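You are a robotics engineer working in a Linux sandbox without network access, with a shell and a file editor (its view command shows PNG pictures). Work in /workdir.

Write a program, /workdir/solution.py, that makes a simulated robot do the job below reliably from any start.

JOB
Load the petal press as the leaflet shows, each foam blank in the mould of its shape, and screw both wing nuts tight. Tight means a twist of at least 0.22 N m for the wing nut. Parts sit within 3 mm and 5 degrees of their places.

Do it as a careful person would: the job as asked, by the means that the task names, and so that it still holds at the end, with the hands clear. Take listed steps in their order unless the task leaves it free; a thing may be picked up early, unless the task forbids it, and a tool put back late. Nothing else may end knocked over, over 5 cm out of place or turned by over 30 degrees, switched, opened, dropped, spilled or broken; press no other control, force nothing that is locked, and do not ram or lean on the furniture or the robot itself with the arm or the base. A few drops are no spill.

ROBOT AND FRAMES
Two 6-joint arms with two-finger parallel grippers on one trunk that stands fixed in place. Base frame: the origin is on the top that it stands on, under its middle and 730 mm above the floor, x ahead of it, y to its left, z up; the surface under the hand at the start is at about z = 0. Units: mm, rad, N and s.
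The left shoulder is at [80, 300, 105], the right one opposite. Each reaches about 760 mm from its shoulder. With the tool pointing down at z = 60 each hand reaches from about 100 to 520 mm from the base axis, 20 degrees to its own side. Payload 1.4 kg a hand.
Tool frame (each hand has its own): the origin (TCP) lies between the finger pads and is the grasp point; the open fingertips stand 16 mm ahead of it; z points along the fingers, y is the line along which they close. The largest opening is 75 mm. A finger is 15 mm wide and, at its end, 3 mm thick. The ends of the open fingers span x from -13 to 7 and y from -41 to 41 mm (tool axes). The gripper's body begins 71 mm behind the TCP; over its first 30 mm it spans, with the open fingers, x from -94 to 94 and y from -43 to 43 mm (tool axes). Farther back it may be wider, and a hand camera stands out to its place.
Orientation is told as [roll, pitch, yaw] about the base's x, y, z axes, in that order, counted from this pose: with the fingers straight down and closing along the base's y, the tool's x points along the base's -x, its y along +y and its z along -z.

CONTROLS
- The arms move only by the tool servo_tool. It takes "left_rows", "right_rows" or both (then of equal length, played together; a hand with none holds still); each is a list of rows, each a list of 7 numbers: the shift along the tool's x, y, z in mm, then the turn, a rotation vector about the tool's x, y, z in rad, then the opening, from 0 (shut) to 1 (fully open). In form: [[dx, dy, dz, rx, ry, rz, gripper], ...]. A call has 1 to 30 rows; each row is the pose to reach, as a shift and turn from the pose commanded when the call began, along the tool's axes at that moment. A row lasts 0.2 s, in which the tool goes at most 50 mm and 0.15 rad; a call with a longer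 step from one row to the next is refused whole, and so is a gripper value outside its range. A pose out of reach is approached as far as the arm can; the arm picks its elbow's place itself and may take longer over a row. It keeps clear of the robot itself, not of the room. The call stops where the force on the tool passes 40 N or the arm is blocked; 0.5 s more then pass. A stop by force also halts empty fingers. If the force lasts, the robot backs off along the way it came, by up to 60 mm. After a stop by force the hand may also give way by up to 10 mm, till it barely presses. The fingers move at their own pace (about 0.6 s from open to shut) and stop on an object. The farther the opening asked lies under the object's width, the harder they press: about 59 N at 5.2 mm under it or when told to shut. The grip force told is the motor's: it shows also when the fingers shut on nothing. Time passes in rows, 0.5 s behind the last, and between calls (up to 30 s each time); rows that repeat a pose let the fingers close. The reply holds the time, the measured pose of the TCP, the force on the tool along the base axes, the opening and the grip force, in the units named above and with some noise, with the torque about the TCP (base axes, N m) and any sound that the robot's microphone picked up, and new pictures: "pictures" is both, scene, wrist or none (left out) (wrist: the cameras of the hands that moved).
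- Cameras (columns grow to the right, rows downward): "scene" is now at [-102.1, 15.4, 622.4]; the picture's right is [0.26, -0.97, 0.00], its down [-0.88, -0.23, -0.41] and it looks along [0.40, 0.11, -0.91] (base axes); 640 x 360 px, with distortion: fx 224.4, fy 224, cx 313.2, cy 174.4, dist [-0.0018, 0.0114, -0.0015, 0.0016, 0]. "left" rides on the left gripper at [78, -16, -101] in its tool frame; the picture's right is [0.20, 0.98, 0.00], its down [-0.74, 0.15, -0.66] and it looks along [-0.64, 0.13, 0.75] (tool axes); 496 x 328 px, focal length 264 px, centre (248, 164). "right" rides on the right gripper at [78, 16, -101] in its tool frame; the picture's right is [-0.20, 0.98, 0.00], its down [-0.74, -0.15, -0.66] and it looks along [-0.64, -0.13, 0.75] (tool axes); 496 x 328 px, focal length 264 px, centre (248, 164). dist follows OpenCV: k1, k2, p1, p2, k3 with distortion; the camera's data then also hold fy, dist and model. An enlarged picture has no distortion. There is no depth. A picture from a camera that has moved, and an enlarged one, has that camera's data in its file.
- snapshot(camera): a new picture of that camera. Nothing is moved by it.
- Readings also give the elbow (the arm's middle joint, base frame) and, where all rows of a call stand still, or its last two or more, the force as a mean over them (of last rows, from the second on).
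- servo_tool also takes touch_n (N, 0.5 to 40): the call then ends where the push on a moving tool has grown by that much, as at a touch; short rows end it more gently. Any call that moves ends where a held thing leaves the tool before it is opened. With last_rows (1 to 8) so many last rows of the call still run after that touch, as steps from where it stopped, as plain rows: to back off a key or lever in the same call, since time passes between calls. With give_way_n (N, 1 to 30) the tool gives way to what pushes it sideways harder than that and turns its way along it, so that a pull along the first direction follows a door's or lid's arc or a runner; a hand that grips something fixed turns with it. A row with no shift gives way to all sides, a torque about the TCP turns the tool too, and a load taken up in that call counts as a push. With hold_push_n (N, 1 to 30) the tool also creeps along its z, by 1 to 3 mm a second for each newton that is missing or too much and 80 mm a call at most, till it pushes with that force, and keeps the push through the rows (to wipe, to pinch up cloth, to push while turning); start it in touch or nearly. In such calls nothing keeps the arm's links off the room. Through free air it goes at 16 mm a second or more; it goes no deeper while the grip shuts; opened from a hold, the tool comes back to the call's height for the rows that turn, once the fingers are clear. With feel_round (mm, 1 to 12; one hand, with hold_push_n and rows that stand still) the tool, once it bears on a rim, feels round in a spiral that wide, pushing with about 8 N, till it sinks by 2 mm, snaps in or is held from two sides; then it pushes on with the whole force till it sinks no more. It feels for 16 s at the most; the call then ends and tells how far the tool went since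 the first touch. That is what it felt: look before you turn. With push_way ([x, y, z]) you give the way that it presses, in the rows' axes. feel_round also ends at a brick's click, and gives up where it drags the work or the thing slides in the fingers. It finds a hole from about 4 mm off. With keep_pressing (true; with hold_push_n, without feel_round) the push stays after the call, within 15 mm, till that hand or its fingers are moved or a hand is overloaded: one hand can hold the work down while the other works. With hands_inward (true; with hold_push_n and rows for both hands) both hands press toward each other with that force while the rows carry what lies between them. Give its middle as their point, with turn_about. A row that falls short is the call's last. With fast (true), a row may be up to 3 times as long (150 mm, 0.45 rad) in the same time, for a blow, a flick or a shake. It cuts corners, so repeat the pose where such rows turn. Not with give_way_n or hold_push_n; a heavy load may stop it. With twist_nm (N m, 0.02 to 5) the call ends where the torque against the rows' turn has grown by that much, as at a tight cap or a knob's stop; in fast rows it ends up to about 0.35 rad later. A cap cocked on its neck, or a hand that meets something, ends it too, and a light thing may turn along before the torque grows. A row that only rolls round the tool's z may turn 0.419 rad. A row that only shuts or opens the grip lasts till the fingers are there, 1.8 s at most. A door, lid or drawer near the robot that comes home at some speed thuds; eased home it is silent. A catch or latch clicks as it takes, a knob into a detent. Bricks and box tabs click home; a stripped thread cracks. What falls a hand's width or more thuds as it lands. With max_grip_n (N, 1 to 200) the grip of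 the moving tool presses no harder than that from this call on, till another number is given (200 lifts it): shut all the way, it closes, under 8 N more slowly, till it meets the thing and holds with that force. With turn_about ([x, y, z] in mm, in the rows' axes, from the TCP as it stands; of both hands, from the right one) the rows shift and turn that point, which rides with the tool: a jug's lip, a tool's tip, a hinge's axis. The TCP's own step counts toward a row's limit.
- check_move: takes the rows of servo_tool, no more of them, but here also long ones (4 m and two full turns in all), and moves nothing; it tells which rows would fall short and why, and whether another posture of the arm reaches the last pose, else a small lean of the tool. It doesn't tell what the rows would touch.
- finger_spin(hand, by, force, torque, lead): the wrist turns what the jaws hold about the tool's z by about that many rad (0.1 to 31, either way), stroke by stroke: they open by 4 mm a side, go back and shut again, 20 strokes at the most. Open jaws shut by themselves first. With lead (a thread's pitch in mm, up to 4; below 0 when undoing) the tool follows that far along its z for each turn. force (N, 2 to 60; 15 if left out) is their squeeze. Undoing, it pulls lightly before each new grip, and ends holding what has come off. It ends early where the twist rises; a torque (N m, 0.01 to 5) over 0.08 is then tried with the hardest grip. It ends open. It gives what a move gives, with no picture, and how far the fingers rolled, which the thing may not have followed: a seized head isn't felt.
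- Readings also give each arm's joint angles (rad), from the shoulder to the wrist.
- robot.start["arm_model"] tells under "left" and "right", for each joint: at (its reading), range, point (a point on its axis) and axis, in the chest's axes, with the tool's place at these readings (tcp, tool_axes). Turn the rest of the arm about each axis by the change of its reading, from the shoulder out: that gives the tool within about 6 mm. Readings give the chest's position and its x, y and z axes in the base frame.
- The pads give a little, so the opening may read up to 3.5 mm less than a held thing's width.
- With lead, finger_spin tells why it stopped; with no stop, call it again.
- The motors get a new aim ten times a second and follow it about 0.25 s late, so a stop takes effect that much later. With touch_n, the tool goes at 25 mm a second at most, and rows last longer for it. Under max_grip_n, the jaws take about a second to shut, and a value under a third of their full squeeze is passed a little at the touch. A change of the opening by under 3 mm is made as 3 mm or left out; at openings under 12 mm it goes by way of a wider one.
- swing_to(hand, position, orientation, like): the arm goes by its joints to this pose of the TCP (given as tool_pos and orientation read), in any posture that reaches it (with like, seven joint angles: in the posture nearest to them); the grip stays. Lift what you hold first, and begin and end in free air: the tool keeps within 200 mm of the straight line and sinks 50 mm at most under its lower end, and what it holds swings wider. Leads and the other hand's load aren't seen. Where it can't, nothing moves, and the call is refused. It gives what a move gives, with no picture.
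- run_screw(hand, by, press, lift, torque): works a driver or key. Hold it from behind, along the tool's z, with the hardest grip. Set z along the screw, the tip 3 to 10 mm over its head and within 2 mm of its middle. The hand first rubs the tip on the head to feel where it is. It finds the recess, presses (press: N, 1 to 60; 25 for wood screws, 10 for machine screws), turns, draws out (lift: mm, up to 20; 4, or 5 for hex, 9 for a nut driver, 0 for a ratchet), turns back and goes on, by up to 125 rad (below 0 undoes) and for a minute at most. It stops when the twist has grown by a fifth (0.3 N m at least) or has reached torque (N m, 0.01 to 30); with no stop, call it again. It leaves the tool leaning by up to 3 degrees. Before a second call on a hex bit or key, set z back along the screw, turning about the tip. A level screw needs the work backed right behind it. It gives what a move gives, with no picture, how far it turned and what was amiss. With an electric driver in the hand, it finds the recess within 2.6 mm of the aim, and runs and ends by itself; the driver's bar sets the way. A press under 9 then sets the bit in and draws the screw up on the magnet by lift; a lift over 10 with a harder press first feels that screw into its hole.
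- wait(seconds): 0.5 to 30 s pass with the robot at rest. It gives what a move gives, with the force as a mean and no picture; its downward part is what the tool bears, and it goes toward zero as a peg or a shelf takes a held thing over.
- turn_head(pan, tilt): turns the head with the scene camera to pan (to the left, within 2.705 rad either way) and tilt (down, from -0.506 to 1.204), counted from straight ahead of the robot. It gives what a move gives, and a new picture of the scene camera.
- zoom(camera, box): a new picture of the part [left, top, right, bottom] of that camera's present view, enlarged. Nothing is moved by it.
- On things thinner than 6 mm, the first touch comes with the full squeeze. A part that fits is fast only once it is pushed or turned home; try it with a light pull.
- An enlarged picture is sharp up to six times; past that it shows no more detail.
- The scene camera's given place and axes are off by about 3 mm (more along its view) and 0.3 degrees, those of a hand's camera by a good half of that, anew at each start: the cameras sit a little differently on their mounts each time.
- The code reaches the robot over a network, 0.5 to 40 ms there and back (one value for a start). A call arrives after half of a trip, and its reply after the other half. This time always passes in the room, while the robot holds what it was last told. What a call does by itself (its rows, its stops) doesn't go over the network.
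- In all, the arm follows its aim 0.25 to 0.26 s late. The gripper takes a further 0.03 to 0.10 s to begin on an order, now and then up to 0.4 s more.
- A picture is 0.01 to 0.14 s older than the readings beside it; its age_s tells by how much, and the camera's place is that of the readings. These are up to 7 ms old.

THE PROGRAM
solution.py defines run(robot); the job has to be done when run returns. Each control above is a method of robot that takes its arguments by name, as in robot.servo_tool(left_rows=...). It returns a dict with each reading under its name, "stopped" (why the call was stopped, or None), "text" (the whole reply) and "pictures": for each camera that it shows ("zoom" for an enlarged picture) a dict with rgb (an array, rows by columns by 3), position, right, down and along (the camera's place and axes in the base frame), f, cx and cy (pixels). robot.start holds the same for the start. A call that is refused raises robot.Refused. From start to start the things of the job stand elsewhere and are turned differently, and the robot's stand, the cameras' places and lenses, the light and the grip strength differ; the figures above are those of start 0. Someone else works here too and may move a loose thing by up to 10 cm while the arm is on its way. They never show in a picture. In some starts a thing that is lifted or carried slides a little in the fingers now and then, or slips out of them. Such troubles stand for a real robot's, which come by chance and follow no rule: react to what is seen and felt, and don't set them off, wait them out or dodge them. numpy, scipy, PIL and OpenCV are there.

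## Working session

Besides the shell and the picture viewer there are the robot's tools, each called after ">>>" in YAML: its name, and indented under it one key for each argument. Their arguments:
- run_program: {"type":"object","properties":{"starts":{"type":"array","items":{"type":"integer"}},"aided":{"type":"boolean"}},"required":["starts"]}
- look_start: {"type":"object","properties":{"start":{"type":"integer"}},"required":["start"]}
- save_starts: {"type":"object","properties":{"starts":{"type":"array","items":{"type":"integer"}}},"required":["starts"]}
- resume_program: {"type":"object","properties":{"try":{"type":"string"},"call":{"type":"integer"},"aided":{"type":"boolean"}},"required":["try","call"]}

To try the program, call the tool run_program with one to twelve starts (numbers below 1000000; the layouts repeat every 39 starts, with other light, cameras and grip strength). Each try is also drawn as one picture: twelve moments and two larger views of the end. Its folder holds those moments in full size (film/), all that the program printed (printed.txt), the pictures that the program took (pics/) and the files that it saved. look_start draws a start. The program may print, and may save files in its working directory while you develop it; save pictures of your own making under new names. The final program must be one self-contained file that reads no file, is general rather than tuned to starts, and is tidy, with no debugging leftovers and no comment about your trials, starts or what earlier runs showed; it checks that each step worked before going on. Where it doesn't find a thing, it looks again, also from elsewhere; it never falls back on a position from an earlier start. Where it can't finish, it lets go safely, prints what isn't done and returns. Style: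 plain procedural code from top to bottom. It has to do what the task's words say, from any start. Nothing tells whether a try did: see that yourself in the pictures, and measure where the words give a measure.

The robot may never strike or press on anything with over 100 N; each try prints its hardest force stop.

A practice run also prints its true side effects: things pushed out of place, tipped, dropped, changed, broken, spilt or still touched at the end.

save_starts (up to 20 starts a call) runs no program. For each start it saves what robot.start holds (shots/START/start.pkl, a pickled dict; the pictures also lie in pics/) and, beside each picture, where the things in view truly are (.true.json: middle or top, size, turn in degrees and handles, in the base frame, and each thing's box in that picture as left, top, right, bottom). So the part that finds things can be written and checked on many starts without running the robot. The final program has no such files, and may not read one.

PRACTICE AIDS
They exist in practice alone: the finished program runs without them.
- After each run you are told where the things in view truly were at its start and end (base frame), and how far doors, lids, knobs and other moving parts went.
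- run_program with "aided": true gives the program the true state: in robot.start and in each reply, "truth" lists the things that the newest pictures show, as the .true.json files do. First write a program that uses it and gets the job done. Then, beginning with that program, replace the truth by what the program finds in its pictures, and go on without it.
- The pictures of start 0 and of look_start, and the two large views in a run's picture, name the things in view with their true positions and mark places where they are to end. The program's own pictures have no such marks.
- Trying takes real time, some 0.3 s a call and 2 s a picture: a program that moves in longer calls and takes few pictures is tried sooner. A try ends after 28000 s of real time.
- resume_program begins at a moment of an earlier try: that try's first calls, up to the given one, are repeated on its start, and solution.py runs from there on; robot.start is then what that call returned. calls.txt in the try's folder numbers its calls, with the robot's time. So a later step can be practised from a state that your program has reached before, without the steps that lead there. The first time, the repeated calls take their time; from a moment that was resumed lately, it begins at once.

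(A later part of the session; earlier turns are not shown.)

```bash
cd /workdir && cat src/8_job.py src/9_run.py
```

```text
# ---------------------------------------------------------------- loading the press

def in_press(name):
    """A thing's pose in the frame of the press's base."""
    return inv(thing_pose("base")) @ thing_pose(name)


def look_at_press(hand, name, *others):
    """Measures the held thing and the press together. A plate hides much from the hand, so the head looks too."""
    loosen(name, spread(0.3, 0.1, 0.3, 0.2, 0.5, 0.2))
    view, close = snapshot(hand), close_up(hand, name)
    if not observe(close or view, name) and not look_at_load(hand, name):
        raise Setback(f"the {name} doesn't show in the fingers")
    seen = [observe(view, each) for each in ("base", *others)]
    if False in seen and True not in seen:
        find_press(hand)
        raise Setback("the press isn't where it was")
    if kind_of(name) == "plate":
        close = zoom("scene", apply(thing_pose(name), SHAPES[name].points * (1.1, 1.5, -3)))
        observe(close, name, 0.65)
    observe(close, "base", 0.65)
    show_rel(name, "base")  #D


def find_press(hand):
    """Looks for the press round where it was, with this hand's camera and then with the head's."""
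    loosen("base", spread(30, 30, 0, 0, 0, 5))
    if look(hand, "base"):
        return True
    loosen("base", spread(40, 40, 0, 0, 0, 5))
    for each in HANDS:
        park(each)
    return observe(zoom("scene", apply(thing_pose("base"), SHAPES["base"].points * (2, 3, 1))), "base")


def hold_over(hand, name, target, seat, drop, reach):
    """Brings a held thing to where sinking by drop will bring it to its seat on the target.
    reach is how far from the thing's middle its fit matters."""
    tolerance = spread(0.5, 0.5, 2 if drop else 1.2, 1.5, 1.5, min(0.5 / reach / DEG, 8))
    for _ in range(4):
        point = held_pose(name)[:3, 3]
        goal = pose((0, 0, drop) - sinking_drift(hand, point, drop)) @ thing_pose(target) @ seat @ inv(held_pose(name))
        align(hand, goal, point, tolerance)
        look_at_press(hand, name, *{target} - {"base"})
        off = between(thing_pose(target) @ seat, thing_pose(name))
        off[:3] += (thing_pose(target) @ seat)[:3, :3].T @ sinking_drift(hand, point, off[2] if drop else 0)
        print("   off", fmt(off))  #D
        if norm(off[:2]) + reach * abs(off[5]) < 0.85 and off[2] > -1.2:
            break


def bring_to_press(hand, name, seat):
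    """Carries a thing to a little above the studs, beside its seat where it would hide them."""
    top = shift(z=STUD_TOP - seat[2, 3]) @ seat
    aside = np.array([0, -3 * MOUNT[hand][1, 3], 0]) * (kind_of(name) == "plate")
    approach(hand, shift(z=4) @ thing_pose("base") @ top @ inv(held_pose(name)), 18, aside, -1.3 * aside)
    look_at_press(hand, name)
    return top


def slide_on(hand, name, seat):
    """Threads a held thing on the studs and lowers it to its seat, given in the base's frame."""
    top, plate = bring_to_press(hand, name, seat), kind_of(name) == "plate"
    for attempt in range(5):
        straight(hand, shift(z=10) @ thing_pose("base") @ top @ inv(held_pose(name)), 20, hold=0)
        straight(hand, shift(z=5) @ thing_pose("base") @ top @ inv(held_pose(name)))
        hold_over(hand, name, "base", top, 5, STUD_X if plate else 1)
        sink(hand, in_press(name)[2, 3] - STUD_TOP + (10 if plate else 8))
        loosen(name, spread(1, 0.2, 1, 0.5, 3, 0.3))
        loosen("base", spread(0.3, 0.3, 0, 0, 0, 0.2))
        look_at_press(hand, name)
        show_rel(name, "base")  #D
        if apply(in_press(name), np.array([(-STUD_X, 0, 0), (STUD_X, 0, 0)]) * plate)[:, 2].max() < STUD_TOP - 3:
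            break
    else:
        raise Setback(f"the {name} won't go on the studs")
    goal = thing_pose("base") @ seat @ inv(held_pose(name))
    if in_press(name)[2, 3] > seat[2, 3] + 12:
        straight(hand, shift(z=6) @ goal, 10, learn=False)
    straight(hand, shift(z=-1.5) @ goal, 4, learn=False)
    show_rel(name, "base")  #D
    release(hand, name, "base")
    loosen("base", spread(2, 2, 0, 0, 0, 1))


def lay_in(hand, name, mould, seat):
    """Lets a held blank down into the mould's hollow, with the fingertips kept out of it."""
    bring_to_press(hand, name, seat)
    over = turn(z=np.pi * (np.cos(heading(inv(in_press(mould)) @ seat)) < 0)) @ shift(z=PLATE_H)
    approach(hand, thing_pose(mould) @ over @ inv(held_pose(name)), 30)
    look_at_press(hand, name, mould)
    tips = apply(inv(held_pose(name)), [(-5, 0, FINGERTIP), (6, 0, FINGERTIP)])[:, 2].min()
    over = over @ shift(z=1.8 - min(tips, 0))
    straight(hand, shift(z=2) @ thing_pose(mould) @ over @ inv(held_pose(name)), 8)
    hold_over(hand, name, mould, over, 0, 0.6 * BLANKS[name][0])
    show_rel(name, mould)  #D
    release(hand, name, "base")
    for opening in (0.8 * grip_width(name), open_width(name)):  # tucks in an edge that has stayed on the rim
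        set_grip(hand, opening, 3)
    if S.arms[hand].opening < open_width(name) - 4:  # the fingers are caught in the hollow
        set_grip(hand, grip_width(name) - 4, 3)
        rise(hand, 8, 4)
        set_grip(hand, open_width(name), 3)


def shows_at(hand, name, seat, leeway):
    """Whether a thing shows on the studs at its seat, give or take a leeway in height; a nut may stand at any turn.
    If not, the thing is forgotten."""
    nut = kind_of(name) == "nut"
    sigma = spread(0.7, 0.7, leeway, 1, 1, 10 if nut else 0.5)
    set_thing(name, seat, sigma, "base")
    view = close_up(hand, name) or snapshot(hand)
    press_seen = observe(view, "base")
    if nut:
        press, blockers = inv(eye_pose(view)) @ thing_pose("base"), blockers_for(view, name)
        seat = max((seat @ turn(z=yaw * DEG) for yaw in range(0, 180, 30)),
                   key=lambda T: fit(view, SHAPES[name], press @ T, np.diag(sigma ** 2 + (1, 1, 1, 0, 0, 0)), blockers).merit)
        set_thing(name, seat, sigma, "base")
    seen, found = observe(view, name), in_press(name)
    show_rel(name, "base")  #D
    seat = shift(*seat[:2, 3], np.clip(found[2, 3], NUT_SEAT, THREAD_TOP) if nut else seat[2, 3]) @ turn(z=heading(found))
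    if seen and norm((found - seat)[:3, 3]) < 3.5:
        set_thing(name, seat, spread(0.6, 0.6, 0.5, 0.1, 0.1, 3 if nut else 0.5), "base")
        return True
    del S.things[name]
    if press_seen is False:
        find_press(hand)
    return False


def tones_round(view, name, mould, margin):
    """The tones that show on the mould's top along a ring that far outside the blank's place."""
    a, b, power = BLANKS[name]
    points = apply(inv(eye_pose(view)) @ thing_pose(mould), np.c_[oval(a + margin, b + margin, power, 80), np.full(80, PLATE_H)])
    shown = in_picture(view, project(view, points))
    for body, T in blockers_for(view, mould):
        shown &= ~hidden(body, inv(T)[:3, 3], apply(inv(T), points), 1.5)
    return tones(sample(blurred(view, 0.5), project(view, points)))[shown, :2]


def shows_in(hand, name, mould):
    """Whether a blank's colour shows in the mould's hollow and not on its rim. If not, the blank is forgotten."""
    S.things.pop(name, None)
    view = snapshot(hand)
    if observe(view, "base") is False:
        find_press(hand)
    elif observe(view, mould):
        inner, rim_tones, outer = (tones_round(view, name, mould, margin) for margin in (-9, 3, 7))
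        if min(len(inner), len(rim_tones), len(outer)) > 55:
            contrast = np.median(inner, axis=0) - np.median(outer, axis=0)
            share = (rim_tones - np.median(outer, axis=0)) @ contrast / norm(contrast) ** 2
            print("   overhang", len(share), contrast, np.sort(share)[::-1][:8])  #D
            debug_fit(view, name, SHAPES[mould], inv(eye_pose(view)) @ thing_pose(mould), NO_FIT, 0)  #D
            if norm(contrast) > 0.4 and (share > 0.5).sum() < 5:
                set_thing(name, in_press(mould) @ shift(z=PLATE_H - HOLLOW), spread(0.6, 0.6, 0.5, 0.1, 0.1, 1), "base")
    return name in S.things


def is_in_place(hand, name, seat, mould=None):
    """Looks whether a thing is in its place in the press: from where the hand is, and then from elsewhere."""
    def shows():
        return shows_in(hand, name, mould) if mould else shows_at(hand, name, seat, 3)

    if shows():
        return True
    for q in viewpoints(hand, (thing_pose("base") @ seat)[:3, 3], 210)[::-5][:2]:
        travel(hand, q, hold=3)
        if shows():
            return True
    return False


def load(name, seat, mould):
    """Fetches a thing, puts it in the press and looks whether it is there."""
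    base, kind, here = thing_pose("base"), kind_of(name), thing_pose(name)
    if S.things[name].holder not in HANDS and norm((in_press(name) - seat)[:3, 3] * (1, 1, 0.5)) < 8:
        if is_in_place(nearer_hand(here), name, seat, mould):
            return
        if mould:  # a blank that has missed the hollow lies on the mould's top
            set_thing(name, shift(*here[:2, 3], (base @ seat)[2, 3]) @ turn(z=heading(here)), spread(3, 3, 1, 1, 1, 5))
        else:
            set_thing(name, here, spread(3, 3, 3, 3, 3, 5))
    seats = [base @ seat @ turn(z=yaw * DEG) for yaw in range(0, 180, 15 if kind == "nut" else 180)]
    over_studs = STUD_TOP + 8 - seat[2, 3]
    hand, place = fetch(name, seats, (6, 30) if mould else (6 * (kind == "washer"), over_studs / 2, over_studs))
    seat = inv(base) @ place
    with suppress(Slip):  # it may have fallen into place
        lay_in(hand, name, mould, seat) if mould else slide_on(hand, name, seat)
    rise(hand, 30 if mould else max(STUD_TOP + 10 - seat[2, 3], 30))
    if not is_in_place(hand, name, seat, mould):
        raise Setback(f"the {name} isn't in its place")


# ---------------------------------------------------------------- screwing a nut down

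FORK_GAP, FORK_LIFT = 24, 22  # the fingers stand on both sides of the hub and push the wings


def fork_frame(fork):
    """The tool's axes at the nut's middle, leaning outward, before the roll."""
    centre = apply(thing_pose(fork.nut), (0, 0, 12))
    return pose(centre, (0, 0, np.arctan2(*(centre - ARM_FOOT[fork.hand])[1::-1]))) @ turn(y=-fork.lean) @ DOWN


def fork_pose(fork, roll, lift=0):
    return shift(z=lift) @ fork_frame(fork) @ turn(z=roll) @ turn(y=-fork.dip) @ shift(4, 0, 8 - FINGERTIP)


def fork_roll(fork, across):
    """The roll at which the fingers stand apart along this direction."""
    x, y = np.linalg.solve(fork_frame(fork)[:2, :2], across[:2])
    return np.arctan2(-x, y)


def plan_fork(name):
    """The hand that can best turn a nut, how it leans, how it dips its camera, and its first and last roll."""
    best, fork = np.inf, None
    for hand, lean, dip, span, middle in product(HANDS, range(-10, 31, 5), (0, 8, 16), (208, 196), (0, -4, 4, -8, 8)):
        cost = abs(lean) / 5 + dip / 8 + (208 - span) / 4
        option = SimpleNamespace(nut=name, hand=hand, lean=lean * DEG, dip=dip * DEG,
                                 first=(middle - span / 2) * DEG, last=(middle + span / 2) * DEG)
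        rolls = np.linspace(option.first, option.last, 9)
        cost += strain(hand, [fork_pose(option, roll, lift) for lift in (FORK_LIFT, -7) for roll in rolls], FORK_GAP, []) if cost < best else 0
        if cost < best:
            best, fork = cost, option
    print("   fork", round(best, 1), fork and (fork.hand, np.array([fork.lean, fork.dip, fork.first, fork.last]) / DEG))  #D
    if fork is None:
        raise Setback(f"the {name} is out of reach")
    return fork


def press_home(fork):
    """Turns on in small steps and measures the twist. True once that is well above what counts as tight;
    the readings hold friction and noise, so the fewer of them there are, the higher they have to be."""
    hand, twists = fork.hand, []
    for roll in np.arange(fork_roll(fork, tool_pose(hand)[:3, 1]), fork.last, 1.5 * DEG):
        if not drive(hand, [joints_for(hand, fork_pose(fork, roll))], hold=3, learn=False):
            return False
        print(f"   twist {roll / DEG:.0f} {forces(hand)}")  #D
        twists.append(S.reply[hand + "_wrist_torque"][2])
        if any(np.mean(twists[-count:]) > 2.3 * TIGHT + 0.3 / count for count in range(1, len(twists) + 1)):
            return True
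    return False


def screw(name):
    """Runs a nut down in half turns, lifting the fork over its wings to go back, and makes it tight."""
    fork = plan_fork(name)
    hand = fork.hand

    def sweep(start, end, lift, step, **options):
        rolls = np.linspace(start, end, 2 + int(abs(end - start) / step))
        return drive(hand, [joints_for(hand, fork_pose(fork, roll, lift)) for roll in rolls], 1, **options)

    def roll_at_wings():
        earliest = fork.first - 30 * DEG
        return max((fork_roll(fork, thing_pose(name)[:3, 0]) - earliest) % np.pi + earliest, fork.first)

    S.arms[hand].grip = FORK_GAP / FULL_OPENING
    travel(hand, joints_for(hand, fork_pose(fork, roll_at_wings(), FORK_LIFT)))
    seat = in_press(name)
    for _ in range(24):
        if not shows_at(hand, name, seat, 0.6):
            if not is_in_place(hand, name, seat):
                raise Setback(f"the {name} doesn't show on its stud")
            travel(hand, joints_for(hand, fork_pose(fork, roll_at_wings(), FORK_LIFT)))
        start, low = roll_at_wings(), in_press(name)[2, 3] < NUT_SEAT + 3
        print(f"   stroke start {start / DEG:.0f} z {in_press(name)[2, 3]:.1f}")  #D
        sweep(fork_roll(fork, tool_pose(hand)[:3, 1]), start, FORK_LIFT, 0.135)
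        straight(hand, fork_pose(fork, start), 8, learn=False)
        set_grip(hand, 0 if low else FORK_GAP - 3.5)  # a loose fork would ride over the wings of a stiff nut
        free = sweep(start, fork.last, 0, 0.06 if low else 0.1, twist_nm=TIGHT)
        tight = not free and low and press_home(fork)
        end = fork_roll(fork, tool_pose(hand)[:3, 1])
        set_grip(hand, FORK_GAP)
        sweep(end, end - 15 * DEG, 0, 0.12)
        straight(hand, fork_pose(fork, end - 15 * DEG, FORK_LIFT), 12, learn=False)
        loosen("base", spread(0.5, 0.5, 0, 0, 0, 0.4) * (6 if low else 1))
        print(f"   stroke end {end / DEG:.0f} free {free} tight {tight}")  #D
        if tight:
            return
        seat = shift(z=-PITCH / 2 * free) @ in_press(name)
    raise Setback(f"the {name} doesn't get tight")




# ---------------------------------------------------------------- the job

def begin(robot):
    """Finds the kit and learns the errors of both arms."""
    S.robot, S.reply = robot, robot.start
    start_arms()
    start_filter()
    S.lenses = {hand: as_view(hand, robot.start["pictures"][hand]) for hand in HANDS}
    S.lenses["scene"] = as_view("scene", take_reply(robot.turn_head(pan=0.15, tilt=1.05))["pictures"]["scene"])
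    first = next(maps_from_everywhere())[0]
    for name in SHAPES:
        recognise(first, "scene", name)
    note_surroundings(first)
    for hand in HANDS:
        persist(calibrate, "base", hand)
    if apply(inv(thing_pose("base")), ARM_FOOT[nearer_hand(thing_pose("base"))])[0] > 0:  # the far stud comes first
        turn_anchor("base", turn(z=np.pi))
    find(*(name for name in SHAPES if name not in S.things))


def steps():
    """The leaflet's steps: each thing with its seat in the base's frame and, for a blank, its mould."""
    level = BASE_H
    for colour, blank in LAYERS:
        yield colour + " mould", shift(z=level), None
        yield blank, shift(z=level + PLATE_H), colour + " mould"
        yield colour + " cover", shift(z=level + PLATE_H), None
        level += 2 * PLATE_H
    yield "bar", shift(z=level), None
    for kind, height in (("washer", level + BAR_H), ("nut", THREAD_TOP)):
        yield kind + " 1", shift(STUD_X, 0, height), None
        yield kind + " 2", shift(-STUD_X, 0, height), None


def do_step(name, seat, mould):
    if S.things[name].holder != "base":
        load(name, seat, mould)
    if kind_of(name) == "nut":
        screw(name)


def persist(step, name, *details):
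    """Does a step with a thing, beginning it again after each setback; every other time with empty hands."""
    for tries_left in range(9, -1, -1):
        try:
            for hand in HANDS * (tries_left % 2):
                set_aside(hand)
            if name not in S.things and not find(name):
                raise Setback(f"the {name} isn't to be found")
            return step(name, *details)
        except Setback as setback:
            print("! setback:", setback)  #D
            if not tries_left:
                raise


def run(robot):
    undone = list(steps())
    try:
        begin(robot)
        while undone:
            checkpoint(undone[0][0].replace(" ", "_"))  #D
            print("STEP", undone[0][0])  #D
            persist(do_step, *undone[0])
            del undone[0]
    except (Setback, robot.Refused) as trouble:
        print("Giving up:", trouble)
    for hand in HANDS:
        try:
            set_aside(hand)
            park(hand)
        except (Setback, robot.Refused) as trouble:
            print(f"The {hand} hand may not be clear:", trouble)
    if undone:
        print("Not done (not in place, or not tight):", ", ".join(name for name, _, _ in undone))
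    else:
        print("The press is loaded and both wing nuts are tight.")
```

```bash
cd /workdir && cat src/6_survey.py
```

```text
# ---------------------------------------------------------------- surveying the table

CELL = 2.0  # mm to a pixel of the map, a picture of the table as from straight above
GRID = np.stack(np.meshgrid(np.arange(-90, 660, CELL), np.arange(-630, 780, CELL), [15.0]), axis=-1)[:, :, 0]
COLOURS = {  # log red and log blue over green, and log brightness, against the table's grey; then how far they vary
    "table": ((0, 0, -0.1), (0.06, 0.06, 0.35)), "wood": ((0.2, -0.37, -0.2), (0.08, 0.12, 0.4)),
    "base": ((-0.06, 0.07, -0.9), (0.12, 0.12, 0.25)), "washer": ((0.05, -0.07, -0.7), (0.11, 0.14, 0.3)),
    "nut": ((0.22, -1.0, -0.9), (0.12, 0.25, 0.8)), "blue": ((-0.57, 0.46, -0.55), (0.2, 0.15, 0.5)),
    "orange": ((0.46, -0.85, -0.5), (0.11, 0.25, 0.5)), "teal": ((-0.86, 0.02, -0.45), (0.3, 0.12, 0.5)),
    "leaf": ((-1.2, -0.75, -1.0), (0.4, 0.25, 0.5)), "lily": ((-0.02, 0.02, 0.35), (0.08, 0.08, 0.27)),
    "tulip": ((2.2, 0.56, -1.1), (0.7, 0.5, 0.5))}
RESTING = {"base": (0, spread(40, 40, 0.2, 0.05, 0.05, 3)), "plate": (4, spread(40, 40, 3, 4, 2.5, 3)),
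           "blank": (10, spread(40, 40, 4, 4, 3, 5)), "washer": (10, spread(40, 40, 4, 2, 2, 1)),
           "nut": (3, spread(40, 40, 3, 5, 5, 8))}  # the height at which things lie, and the doubt about a new find
SWUNG_IN = np.array([0.6, 0.45, 0.85, 0.3, 0, 0])  # the right arm reaching inward, to show the table behind it


def covered(view, bodies):
    """The pixels of a picture that these shapes cover, each given with its pose in the base frame."""
    mask, back = np.zeros(view.size[::-1], np.uint8), inv(eye_pose(view))
    for body, T in bodies:
        for points in (apply(back @ T, part.corners) for part in body.solids):
            if points[:, 2].max() > 20:
                cv2.fillConvexPoly(mask, cv2.convexHull(project(view, np.maximum(points, (-9e9, -9e9, 20))).astype(np.int32)), 1)
    return mask


def tones(rgb):
    logs = np.log(rgb + 4)
    return np.stack([logs[..., 0] - logs[..., 1], logs[..., 2] - logs[..., 1], logs.mean(axis=-1)], axis=-1)


def likeness(shades, colour):
    middle, scatter = COLOURS[colour]
    return np.exp(-(((np.maximum(shades, (-1.3, -1.0, -1.3)) - middle) / scatter) ** 2).sum(axis=-1) / 2).astype(np.float32)


def table_map(views):
    """The map of these pictures in tones against the table's grey, which is the commonest pale colour."""
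    colours, seen = np.zeros(GRID.shape, np.float32), np.zeros(GRID.shape[:2], bool)
    for view in views:
        bodies = [(MAST_FOOT, pose())]
        for hand in HANDS:
            opening = round(S.arms[hand].opening)
            bodies += [(finger_shape(opening), tool_pose(hand))] if hand == view.camera else [
                (hand_shape(hand, opening), tool_pose(hand)), (arm_shape(hand, S.arms[hand].q), pose())]
        points = apply(inv(eye_pose(view)), GRID)
        pixels = project(view, points)
        fresh = in_picture(view, pixels, 1) & (points[..., 2] > 0) & ~seen & (sample(covered(view, bodies), pixels) == 0)
        colours[fresh] = sample(blurred(view, 0.6), pixels)[fresh]
        seen |= fresh
    shades = tones(colours)
    some = shades[seen & (norm(GRID[..., :2] - (250, 100)) < 480)]
    some = some[::1 + len(some) // 1500]
    alike = norm((some[:, None] - some) / (0.05, 0.05, 0.25)) < 1
    grey = np.median(some[alike[(alike.sum(axis=1) * np.exp(-(norm(some[:, :2]) / 0.35) ** 2)).argmax()]], axis=0)
    return SimpleNamespace(shades=shades - grey, seen=seen, grey=grey)


def at_points(image, points):
    """The values of a map at these points of the base frame."""
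    return sample(image.astype(np.float32), (points[..., :2] - GRID[0, 0, :2]) / CELL + 0.5)


def footprint(name, yaw, margin=0.0):
    """A thing's outline on the map, filled and grown by a margin."""
    body = SHAPES[name].solids[0]
    span = np.arange(-(size := int(norm(body.corners[:, :2]).max() / CELL) + 10), size + 1) * CELL
    points = np.stack(np.meshgrid(span, span, [1.0]), axis=-1).reshape(-1, 3)
    sides = body.planes[np.abs(body.planes[:, 2]) < 0.5]
    inside = (apply(turn(z=-yaw), points) @ sides[:, :3].T + sides[:, 3]).max(axis=1) < margin
    return inside.reshape(len(span), -1).astype(np.float32)


def mean_under(image, mask):
    return cv2.filter2D(image, -1, mask / mask.sum(), borderType=cv2.BORDER_CONSTANT)


def candidates(chart, name):
    """Poses on the map with a patch of a thing's colour and outline, each with its score, the best first.
    The bar has the colour of the boards and is told by its two holes."""
    kind, seen = kind_of(name), chart.seen.astype(np.float32)
    like = likeness(chart.shades, "wood" if name == "bar" else name.split()[0]) * seen
    ground = np.maximum(likeness(chart.shades, "wood"), likeness(chart.shades, "table")) * seen
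    light = cv2.GaussianBlur(chart.shades[..., 2], (0, 0), 0.8)
    around = np.min([at_points(light, GRID[..., :2] + step) for step in oval(9, 9, corners=8)], axis=0)
    holes = cv2.dilate(np.clip((around - light) / 0.5, 0, 1), np.ones((4, 4)))
    inner, outer = (8, 17) if kind == "nut" else (0, 3)
    yaws, scores = np.arange(0, 180, 180 if kind in ("nut", "washer") else 6) * DEG, []
    for yaw in yaws:
        inside, ring = footprint(name, yaw, inner), footprint(name, yaw, outer + 7) - footprint(name, yaw, outer)
        shown = mean_under(seen, inside)
        score = mean_under(like, inside) / (shown + 0.01)
        if name == "bar":
            score *= np.minimum(*(at_points(holes, GRID + side * STUD_X * turn(z=yaw)[:3, 0]) for side in (-1, 1)))
        else:
            score -= mean_under(like, ring)
        if kind in ("nut", "washer"):
            score *= (2.3 if kind == "nut" else 1.4) * np.minimum(1, 1.5 * mean_under(ground, ring))
        scores.append(score * (shown > 0.7) * (np.abs(GRID[..., 0] - 280) < 320))
    best, found = np.max(scores, axis=0), []
    while len(found) < 6 and best.max() > 0.45:
        cell = np.unravel_index(best.argmax(), best.shape)
        found.append((pose(GRID[cell], (0, 0, yaws[np.argmax([score[cell] for score in scores])])), best[cell]))
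        print(f"   candidate {name} {best.max():.2f} {GRID[cell][:2]} {heading(found[-1][0]) / DEG:.0f}")  #D
        best[norm(GRID - GRID[cell]) < max(0.8 * SHAPES[name].radius, 20)] = 0
    return found


def has_veins(view, T):
    """Whether the plate whose top is at T bears a cover's fine white lines."""
    points = apply(inv(eye_pose(view)) @ T, np.stack(np.meshgrid(np.arange(-45, 46), np.arange(-20, 21), [0]), axis=-1)[:, :, 0])
    colours = sample(blurred(view, 0.5), project(view, points))
    ground = np.median(colours, axis=(0, 1))
    lines = cv2.morphologyEx(colours[..., ground.argmin()] / ground.max(), cv2.MORPH_TOPHAT, np.ones((9, 9)))
    print(f"   veins {np.percentile(lines, 96):.2f}")  #D
    return np.percentile(lines, 96) > 0.24


def nut_pose(view, chart, T):
    """The pose in which a nut best covers the brass in the picture near T."""
    body, back = SHAPES["nut 1"], inv(eye_pose(view))
    brass = likeness(tones(blurred(view, 0.7)) - chart.grey, "nut") > 0.3
    brass &= covered(view, [(shape([prism(oval(27, 27), 0, 17)]), T)]) > 0
    best = (0, T)
    for yaw, (tilt, roll) in product(np.arange(0, 360, 12) * DEG, ((0, 0), (90, 0), (90, 19), (90, -19), (123, 0))):
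        rest = turn(z=yaw) @ turn(y=tilt * DEG) @ turn(z=roll * DEG)
        N = shift(*T[:2, 3], T[2, 3] - apply(rest, body.corners)[:, 2].min()) @ rest
        if brass.any() and (mask := covered(view, [(body, N)])).any():
            off = (np.argwhere(brass).mean(axis=0) - np.argwhere(mask).mean(axis=0))[::-1] / view.f * (back @ N)[2, 3]
            slant = (back[:2, :2] - np.outer((back @ N)[:2, 3], back[2, :2]) / (back @ N)[2, 3])
            N = shift(*np.linalg.solve(slant, off)) @ N
            mask = covered(view, [(body, N)]) > 0
            best = max(best, ((mask & brass).sum() / (mask | brass).sum(), N), key=lambda option: option[0])
    print(f"   nut overlap {best[0]:.2f}")  #D
    return best[1]


def resting_pose(view, name, T):
    """Where a thing lies that the map shows at T: the line of sight is followed down to what bears it."""
    eye = eye_pose(view)[:3, 3]
    line = eye + (T[:3, 3] - eye) * np.linspace(0.3, 1.2, 500)[:, None]
    borne = line[:, 2] < RESTING[kind_of(name)][0] + 4
    for other in (each for each, thing in S.things.items() if each == "base" or thing.holder == "base"):
        borne |= outside(shape(SHAPES[other].solids[:1]), apply(inv(thing_pose(other)) @ shift(z=-4), line)) < 0
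    return pose(line[borne.argmax()] - (0, 0, 4), (0, 0, heading(T)))


def is_known(camera, name, T):
    """Whether the line of sight to this pose of a thing goes through the middle of another one of its kind."""
    def middle(each, B):
        return apply(inv(eye_pose(S.lenses[camera])) @ B, SHAPES[each].corners.mean(axis=0))

    line = middle(name, T) / norm(middle(name, T))
    others = [each for each in S.things if each != name and kind_of(each) == kind_of(name) != "blank"]
    return any(norm(np.cross(line, middle(each, thing_pose(each)))) < 15 for each in others)


def recognise(chart, camera, name):
    """Tries the map's candidates for a thing in a close picture each, until its model fits."""
    kind = kind_of(name)
    for T, score in candidates(chart, name):
        view = None if is_known(camera, name, T) else zoom(camera, apply(T, 1.4 * SHAPES[name].points * (1, 1, 0.8)))
        if view is None or name.endswith(("mould", "cover")) and has_veins(view, T) != name.endswith("cover"):
            continue
        T = nut_pose(view, chart, resting_pose(view, name, T)) if kind == "nut" else resting_pose(view, name, T)
        set_thing(name, T, RESTING[kind][1])
        spotted = (inv(eye_pose(view)) @ T)[:3, 3]
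        insist(lambda x: (inv(eye_pose(view, x)) @ thing_pose(name, x))[:3, 3] - spotted, (3, 3, 40), name, camera)
        if observe(view, name, np.clip(1.15 - score, 0.45, 0.65)) and not is_known(camera, name, thing_pose(name)):
            return True
        del S.things[name]
    return False


def head_map():
    """The map as the head camera sees it, from nine enlarged pictures."""
    size = S.lenses["scene"].size
    boxes = [[int(v) for v in np.r_[size * corner, size * corner + 0.36 * size]] for corner in product((0, 0.32, 0.64), repeat=2)]
    return table_map([as_view("scene", S.robot.zoom(camera="scene", box=part)["pictures"]["zoom"]) for part in boxes])


def maps_from_everywhere():
    """Maps by the head with the arms in different places, then by the hands, each with its camera."""
    for hand in HANDS:
        park(hand)
    yield head_map(), "scene"
    for hand, side in zip(HANDS, (1, -1)):
        travel(hand, SWUNG_IN * (-side, 1, 1, 1, 1, 1))
        yield head_map(), "scene"
    for (x, y), (hand, side) in product(((200, 430), (400, 150), (430, 480), (160, 70)), zip(HANDS, (1, -1))):
        for q in viewpoints(hand, np.array([x, y * side, 0.0]), 330)[:1]:
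            travel(hand, q, hold=3)
            yield table_map([snapshot(hand)]), hand


def find(*names):
    """Finds these things anew, looking from more and more places. False if one stays missing."""
    for name in names:
        S.things.pop(name, None)
    for chart, camera in maps_from_everywhere() if names else ():
        for name in names:
            if name not in S.things:
                recognise(chart, camera, name)
        if all(name in S.things for name in names):
            return True
    return not names


def note_surroundings(chart):
    """Takes from a map where the leaflet leans, and where the table (0) and the boards (their height) are bare."""
    wood, table = (likeness(chart.shades, colour) > 0.25 for colour in ("wood", "table"))
    slope = norm(np.stack(np.gradient(chart.shades[..., 2]), axis=-1))
    printed = np.float32(np.minimum(slope / 0.06, 1) * (norm(chart.shades[..., :2]) < 0.25) * chart.seen)
    strip = cv2.blur(printed, (20, 210))
    score = (np.roll(strip, -10, axis=1) - np.roll(strip, 10, axis=1)) * (np.abs(GRID[..., 0] - 535) < 75)
    S.fixtures.append((LEAFLET, pose(GRID[np.unravel_index(score.argmax(), score.shape)] * (1, 1, 0))))
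    print("   leaflet", S.fixtures[-1][1][:3, 3])  #D
    S.ground = np.where(chart.seen & (wood | table), wood * BOARD_H, np.nan)
    for name in S.things:
        near = outside(SHAPES[name], apply(inv(thing_pose(name)), GRID.reshape(-1, 3))) < 6
        S.ground[near.reshape(S.ground.shape)] = np.nan
        if kind_of(name) in FLAT:
            insist(lambda x: thing_pose(name, x)[2, [0, 1, 3]] - (0, 0, PEDESTAL_H), (DEG, DEG, 0.5), name)
            outline = 0.6 * SHAPES[name].solids[0].corners[:, :2]
            S.pedestals[name] = (shape([prism(outline, -PEDESTAL_H, 0, 6)]), thing_pose(name))
```

```bash
cd /workdir && cat src/3_filter.py src/4_vision.py
```

```text
# ---------------------------------------------------------------- the filter

# A joint's true angle differs from its reading by its zero, by its backlash and sag, and by a rest, its play.
BACKLASH = np.array([0.15, 0.04, 0.02, 0.045, 0.07, 0.03]) * DEG
SAG = np.array([0.0, 0.27, 0.2, 0.2, 0.13, 0.06]) * DEG
PLAY = np.array([0.09, 0.09, 0.09, 0.13, 0.11, 0.15]) * DEG
HOME = np.array([0, 25, 75, 80, 0, 0]) * DEG  # here the TCP's place is read truly


def spread(x, y, z, roll, pitch, yaw):
    """Standard deviations of a pose, from mm and degrees."""
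    return np.array([x, y, z, roll * DEG, pitch * DEG, yaw * DEG])


def reset_state(key, sigma):
    """Starts an estimate anew: zero, with these standard deviations and no ties to the others."""
    if key not in S.slot:
        S.slot[key] = np.arange(len(sigma)) + len(S.x)
        S.x, S.P = np.r_[S.x, np.zeros(len(sigma))], block_diag(S.P, np.eye(len(sigma)))
    k = S.slot[key]
    S.x[k] = S.P[k, :] = S.P[:, k] = 0
    S.P[k, k] = np.square(sigma)


def start_filter():
    S.slot, S.x, S.P, S.things = {}, np.zeros(0), np.zeros((0, 0)), {}
    reset_state("scene", spread(3, 3, 7, 0.35, 0.35, 0.35))
    for hand in HANDS:
        reset_state(hand + " zeros", np.array([0.7, 0.8, 0.8, 3.2, 2.0, 2.5]) * DEG)
        reset_state(hand + " foot", (30, 20, 15))
        reset_state(hand + " sag", np.array([0.01, 0.2, 0.3, 0.15, 0.12, 0.1]) * DEG)
        reset_state(hand + " backlash", BACKLASH / 2)
        reset_state(hand + " play", PLAY)
        reset_state(hand + " mount", spread(1.5, 1.5, 3, 0.25, 0.25, 0.25))
        insist(lambda x: (tool_at(hand, HOME, x) - forward(hand, HOME))[:3, 3], (2, 1.5, 2), hand)


def joint_errors(hand, q, x):
    """What the true joint angles have beyond the read ones."""
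    zeros, sag, backlash, play = (x[S.slot[hand + key]] for key in (" zeros", " sag", " backlash", " play"))
    pitch = q[1] + q[2] + q[3]
    wrist = np.sin(pitch) * np.cos(q[4])
    elbow = np.sin(q[1] + q[2] - FOREARM_BEND) + 0.4 * wrist
    roll = np.sin(pitch) * np.sin(q[5]) - np.cos(pitch) * np.sin(q[4]) * np.cos(q[5])
    load = np.r_[0, 1.3 * np.sin(q[1]) + elbow, elbow, np.tanh([wrist / 0.3, np.cos(pitch) * np.sin(q[4]) / 0.25, roll / 0.5])]
    return zeros + (SAG + sag) * load - (BACKLASH + backlash) * S.arms[hand].slack + play


def tool_at(hand, q, x=None):
    x = S.x if x is None else x
    return pose(x[S.slot[hand + " foot"]]) @ forward(hand, q + joint_errors(hand, q, x))


def tool_pose(hand, x=None):
    return tool_at(hand, S.arms[hand].q, x)


def joints_for(hand, T):
    """The joint readings at which the tool truly stands at T."""
    q = backward(hand, pose(-S.x[S.slot[hand + " foot"]]) @ T)
    return q - joint_errors(hand, q - joint_errors(hand, q, S.x), S.x)


def holder_pose(holder, x):
    """The pose of what a thing moves with: a hand, the press's base or, as None, the table."""
    return tool_pose(holder, x) if holder in HANDS else thing_pose(holder, x) if holder else np.eye(4)


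def held_pose(name, x=None):
    """A thing's pose in the frame of its holder."""
    return nudge(S.things[name].anchor, (S.x if x is None else x)[S.slot[name]])


def thing_pose(name, x=None):
    return holder_pose(S.things[name].holder, x) @ held_pose(name, x)


def shape_of(name):
    """A thing's shape as it is now: fingers squash a foam blank."""
    holder = S.things[name].holder
    if name in BLANKS and holder in HANDS:
        return blank_shape(name, round(2 * max(S.arms[holder].opening, 10)) / 2 + 0.3)
    return SHAPES[name]


def eye_pose(view, x=None):
    x = S.x if x is None else x
    if view.camera == "scene":
        return nudge(view.given, x[S.slot["scene"]])
    return nudge(tool_pose(view.camera, x) @ MOUNT[view.camera], x[S.slot[view.camera + " mount"]])


def jacobian(function, *owners):
    """The derivative of function(x) by the states of these things, hands or the head."""
    owners = {*owners, *(S.things[name].holder for name in owners if name in S.things)}
    keys = [key for key in S.slot if key in owners or key.split()[0] in owners & set(HANDS)]
    here = function(S.x)
    J = np.zeros((len(here), len(S.x)))
    for i in np.concatenate([S.slot[key] for key in keys]):
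        x = S.x.copy()
        x[i] += 1e-5
        J[:, i] = (function(x) - here) / 1e-5
    return J


def pose_jacobian(function, *owners):
    here = function(S.x)
    return jacobian(lambda x: between(here, function(x)), *owners)


def update(J, information, pull, floor=0):
    """A Kalman update by a measurement of J x, given as its information and information times residual."""
    gain = S.P @ J.T @ np.linalg.inv(np.eye(len(J)) + information @ (J @ S.P @ J.T + floor))
    S.x = S.x + gain @ pull
    S.P = S.P - gain @ information @ J @ S.P
    S.P = (S.P + S.P.T) / 2


def insist(residual, sigma, *owners):
    """Tells the filter that residual(x) is zero within sigma."""
    information = np.diag(1 / np.square(sigma))
    update(jacobian(residual, *owners), information, -information @ residual(S.x))


def loosen(key, sigma):
    S.P[S.slot[key], S.slot[key]] += np.square(sigma)


def set_thing(name, T, sigma, holder=None):
    S.things[name] = SimpleNamespace(anchor=T, holder=holder)
    reset_state(name, sigma)


def attach(name, holder):
    """From now on the thing moves with this holder."""
    def local(x):
        return inv(holder_pose(holder, x)) @ thing_pose(name, x)

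    F = np.eye(len(S.x))
    F[S.slot[name]] = pose_jacobian(local, name, holder)
    S.things[name] = SimpleNamespace(anchor=local(S.x), holder=holder)
    S.x[S.slot[name]] = 0
    S.P = F @ S.P @ F.T


def note_joints(hand, q):
    """Takes new joint readings; a joint that has moved has a new play."""
    arm = S.arms[hand]
    kept = np.exp(-np.abs(q - arm.q) / 0.08)
    k = S.slot[hand + " play"]
    S.x[k] *= kept
    S.P[k, :] *= kept[:, None]
    S.P[:, k] *= kept
    loosen(hand + " play", PLAY * np.sqrt(1 - kept ** 2))
    arm.slack = np.clip(arm.slack + (q - arm.q) / (0.15 * DEG), -1, 1)
    arm.q = q


# ---------------------------------------------------------------- fitting models to pictures

NO_FIT = SimpleNamespace(quality=0.0, merit=-np.inf)


def as_view(camera, picture):
    given = frame(picture["position"], picture["right"], picture["down"], picture["along"])
    given[:3, :3] = Rotation.from_matrix(given[:3, :3]).as_matrix()
    return SimpleNamespace(camera=camera, given=given, rgb=picture["rgb"], f=picture["f"], blurred={},
                           centre=np.array([picture["cx"], picture["cy"]]), size=np.array(picture["rgb"].shape[1::-1]))


def project(view, points):
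    """Pixels of points in the camera's frame."""
    return view.centre + view.f * points[..., :2] / np.maximum(points[..., 2:], 1)


def in_picture(view, pixels, margin=3):
    return ((pixels > margin) & (pixels < view.size - margin)).all(axis=-1)


def snapshot(hand):
    return as_view(hand, S.robot.snapshot(camera=hand)["pictures"][hand])


def zoom(camera, points):
    """An enlarged picture that holds these points of the base frame, or None if they are out of view."""
    lens = S.lenses[camera]
    pixels = project(lens, apply(inv(eye_pose(lens)), points))
    if not in_picture(lens, pixels.mean(axis=0), -10):
        return None
    low, high = pixels.min(axis=0), pixels.max(axis=0)
    half = lens.size / 2 * np.clip(((high - low + 8) / lens.size).max(), 1 / (6 if camera == "scene" else 2.2), 1)
    middle = np.clip((low + high) / 2, half, lens.size - half)
    corners = [int(v) for v in (*np.ceil(middle - half), *np.floor(middle + half))]
    return as_view(camera, S.robot.zoom(camera=camera, box=corners)["pictures"]["zoom"])


def blurred(view, sigma):
    if sigma not in view.blurred:
        view.blurred[sigma] = cv2.GaussianBlur(view.rgb.astype(np.float32), (0, 0), sigma)
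    return view.blurred[sigma]


def sample(image, pixels):
    grid = (pixels - 0.5).astype(np.float32).reshape(len(pixels), -1, 2)
    values = cv2.remap(image, grid[..., 0], grid[..., 1], cv2.INTER_LINEAR, borderMode=cv2.BORDER_REPLICATE)
    return values.reshape(pixels.shape[:-1] + image.shape[2:])


def blockers_for(view, name):
    """The shapes that may hide a thing, each with its pose in the camera's frame."""
    found = [(shape_of(other), thing_pose(other)) for other in S.things if other != name]
    for hand in HANDS:
        opening = round(S.arms[hand].opening)
        if hand != view.camera:
            found += [(hand_shape(hand, opening), tool_pose(hand)), (arm_shape(hand, S.arms[hand].q), np.eye(4))]
        else:
            found += [(HAND_BODY, tool_pose(hand))] + [(finger_shape(opening), tool_pose(hand))] * (name != "fingers")
    back = inv(eye_pose(view))
    return [(body, back @ T) for body, T in found]


def visible_edges(view, body, Z, blockers):
    """The edge points of a shape at pose Z in the camera's frame that show, and whether each is on its outline."""
    eye, E = inv(Z)[:3, 3], body.edges
    facing = [((eye - E[:, :3]) * E[:, k:k + 3]).sum(axis=1) > 0 for k in (6, 9)]
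    on_outline = facing[0] != facing[1]
    sharp = (E[:, 6:9] * E[:, 9:12]).sum(axis=1) < 0.5
    k = np.flatnonzero((on_outline | facing[0] & sharp) & (apply(Z, E[:, :3])[:, 2] > 20))
    k = k[in_picture(view, project(view, apply(Z, E[k, :3])))]
    k = k[~hidden(body, eye, E[k, :3], -0.3)]
    for other, B in blockers:
        k = k[~hidden(other, inv(B)[:3, 3], apply(inv(B) @ Z, E[k, :3]), 0.3)]
    return E[k], on_outline[k]


def edge_pixels(view, edges, Z):
    """The pixels of edge points, their outward normals in the picture, and how the pixels move with the pose."""
    points = apply(Z, edges[:, :3])
    pixels = project(view, points)
    lens = np.zeros((len(points), 2, 3))
    lens[:, 0, 0] = lens[:, 1, 1] = 1
    lens[:, :, 2] = -points[:, :2] / points[:, 2:]
    G = lens @ Z[:3, :3] * (view.f / points[:, 2])[:, None, None]
    tangent = np.einsum("nij,nj->ni", G, edges[:, 3:6])
    normal = tangent[:, ::-1] * (1, -1) / np.maximum(norm(tangent), 1e-9)[:, None]
    outward = np.einsum("ni,nij,nj->n", normal, G, edges[:, 6:9] + edges[:, 9:12])
    return pixels, normal * np.where(outward < 0, -1, 1)[:, None], np.concatenate([G, np.cross(edges[:, None, :3], G)], 2)


def nearest_edges(view, pixels, normals, reach):
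    """How far along each normal the likeliest edge lies, and how clear it is (0 to 1)."""
    steps = np.arange(-np.ceil(reach) - 1.5, np.ceil(reach) + 1.6, 0.5)
    line = pixels[:, None] + steps[:, None] * normals[:, None]
    aside = normals[:, None, ::-1] * (1, -1)
    colours = sum(sample(blurred(view, 0.7), line + k * aside) for k in (-1, 0, 1)) / 3
    slope, steps = norm(colours[:, 2:] - colours[:, :-2]), steps[2:-2]
    before, here, after = slope[:, :-2], slope[:, 1:-1], slope[:, 2:]
    likely = ((here >= before) & (here > after) & (here > 2)) * np.sqrt(here) * np.exp(-(steps / reach) ** 2)
    best = np.arange(len(pixels)), likely.argmax(axis=1)
    a, b, c = before[best], here[best], after[best]
    offsets = steps[best[1]] + 0.25 * np.clip((a - c) / np.minimum(a - 2 * b + c, -1e-6), -1, 1)
    return offsets, (likely[best] > 0) * b ** 2 / (b ** 2 + 36)


def edge_maps(view, sigma):
    """For eight directions of the normal, how clear an edge there is near each pixel."""
    dx, dy = (cv2.Sobel(blurred(view, 1.0), cv2.CV_32F, *order) / 8 for order in ((1, 0), (0, 1)))
    slopes = [norm(dx * np.cos(a) + dy * np.sin(a)) for a in np.arange(8) * np.pi / 8]
    clear = [np.maximum(slopes[k] - slopes[k - 4], 0) ** 2 for k in range(8)]
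    size = np.ones((2 * round(sigma) + 1,) * 2)
    return np.array([cv2.GaussianBlur(cv2.dilate(c / (c + 40), size), (0, 0), sigma) for c in clear])


def likely_starts(view, edges, weights, Z, prior):
    """Changes of the pose Z, drawn from the prior, that lay the edges on edges of the picture."""
    pixels, normals, G = edge_pixels(view, edges, Z)
    doubt = np.median(np.sqrt(np.einsum("nij,jk,nik->n", G, prior, G)))
    starts = np.zeros((1, 6))
    if doubt < 2:
        return starts
    few = slice(None, None, 1 + len(edges) // 160)
    bins = np.round(np.arctan2(normals[few, 1], normals[few, 0]) * 8 / np.pi).astype(int) % 8
    root, random = np.linalg.cholesky(prior), np.random.default_rng(0)
    for width in (1.3, 0.4, 0.15):
        draws = np.vstack([starts, (starts[:, None] + width * random.normal(size=(len(starts), 3000 // len(starts), 6)))
                          .reshape(-1, 6)])
        moved = pixels[few] + np.einsum("nij,mj->mni", G[few], draws @ root.T)
        u, v = np.moveaxis(np.clip(moved, 0, view.size - 1).astype(int), -1, 0)
        maps = edge_maps(view, np.clip(doubt * width / 8, 0.7, 4))
        scores = maps[bins, v, u] @ weights[few] / weights[few].sum() - 0.004 * (draws ** 2).sum(axis=1)
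        chosen = []
        while len(chosen) < (20 if width > 0.2 else 5) and scores.max() > -1:
            chosen.append(scores.argmax())
            scores[np.abs(moved[:, ::8] - moved[chosen[-1], ::8]).max(axis=(1, 2)) < 2 + doubt * width / 4] = -1
        starts = draws[chosen]
    return np.vstack([np.zeros(6), starts @ root.T])


def refine(view, body, Z, prior, blockers, d):
    """Fits the edges from the change d of the pose Z on; blur may swell or shrink the outline a little."""
    stiffness = block_diag(np.linalg.inv(prior), 1 / 0.35 ** 2)
    for reach in (6, 4, 3, 2, 1.5, 1.5):
        if reach in (6, 2):
            edges, on_outline = visible_edges(view, body, nudge(Z, d), blockers)
            if len(edges) < 8:
                return NO_FIT
            weights = np.where(on_outline, 1, 0.5)
        pixels, normals, G = edge_pixels(view, edges, nudge(Z, d))
        offsets, clear = nearest_edges(view, pixels, normals, reach)
        J, change = np.c_[np.einsum("ni,nij->nj", normals, G), on_outline], np.zeros(7)
        for scale in np.geomspace(reach, max(0.6, reach / 4), 5):
            w = 0.5 * weights * clear / (1 + ((offsets - J @ change) / scale) ** 2) ** 2
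            H = (J.T * w) @ J
            change = np.linalg.solve(H + stiffness, (J.T * w) @ offsets - stiffness[:, :6] @ d)
        d = between(Z, nudge(nudge(Z, d), change[:6]))
    quality = np.average(clear / (1 + (offsets - J @ change) ** 4), weights=weights)
    information = H[:6, :6] - np.outer(H[6, :6], H[6, :6]) / (H[6, 6] + stiffness[6, 6])
    return SimpleNamespace(d=d, information=information, pull=(stiffness[:6, :6] + information) @ d, quality=quality,
                           count=len(edges),  #D
                           merit=quality - 0.004 * d @ stiffness[:6, :6] @ d)


def fit(view, body, Z, prior, blockers):
    edges, on_outline = visible_edges(view, body, Z, blockers)
    if len(edges) < 8:
        return NO_FIT
    starts = likely_starts(view, edges, np.where(on_outline, 1, 0.5), Z, prior)
    return max((refine(view, body, Z, prior, blockers, d) for d in starts), key=lambda f: f.merit)


def observe(view, name, least=0.55):
    """Fits a thing, or the camera's own fingers, in a picture just taken, and learns from it.
    True if it is there, False if it isn't, None if too little of it would show."""
    if view is None:
        return None
    if name == "fingers":
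        body, target = finger_shape(S.arms[view.camera].opening), lambda x: tool_pose(view.camera, x)
    else:
        body, target = shape_of(name), lambda x: thing_pose(name, x)

    def relative(x):
        return inv(eye_pose(view, x)) @ target(x)

    J = pose_jacobian(relative, name, view.camera)
    floor = np.diag(spread(0.25, 0.25, 0.3, 0.15, 0.15, 0.1) ** 2)
    Z, prior, blockers = relative(S.x), J @ S.P @ J.T + floor, blockers_for(view, name)
    shown = len(visible_edges(view, body, Z, blockers)[0])
    well_shown = shown > min(0.2 * len(body.edges), 110)
    if shown < 16:
        print(f"   fit {view.camera} {name}: only {shown}")  #D
        return None
    found = fit(view, body, Z, prior, blockers)
    if found.quality < 0.72 and well_shown and name != "fingers":
        wider = fit(view, body, Z, 4 * prior + np.diag(spread(4, 4, 1, 0.5, 0.5, 2.5) ** 2), blockers)
        found = wider if wider.quality > found.quality + 0.1 else found
    if found.quality < least:
        debug_fit(view, name, body, Z, found, 0)  #D
        return False if well_shown else None
    d = np.linalg.solve(np.linalg.inv(prior) + found.information, found.pull)
    surprise = d @ np.linalg.solve(prior, d)
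    debug_fit(view, name, body, Z, found, surprise)  #D
    if surprise > 20 and not well_shown:
        return None
    if surprise > 20 and view.camera != "scene":
        loosen(view.camera + " play", 2 * PLAY)
    if surprise > 50 and name != "fingers":
        loosen(name, np.abs(found.d) * ((1, 1, 0, 0, 0, 1) if name == "base" else 1))
    update(J, found.information, found.pull, floor)
    return True
```

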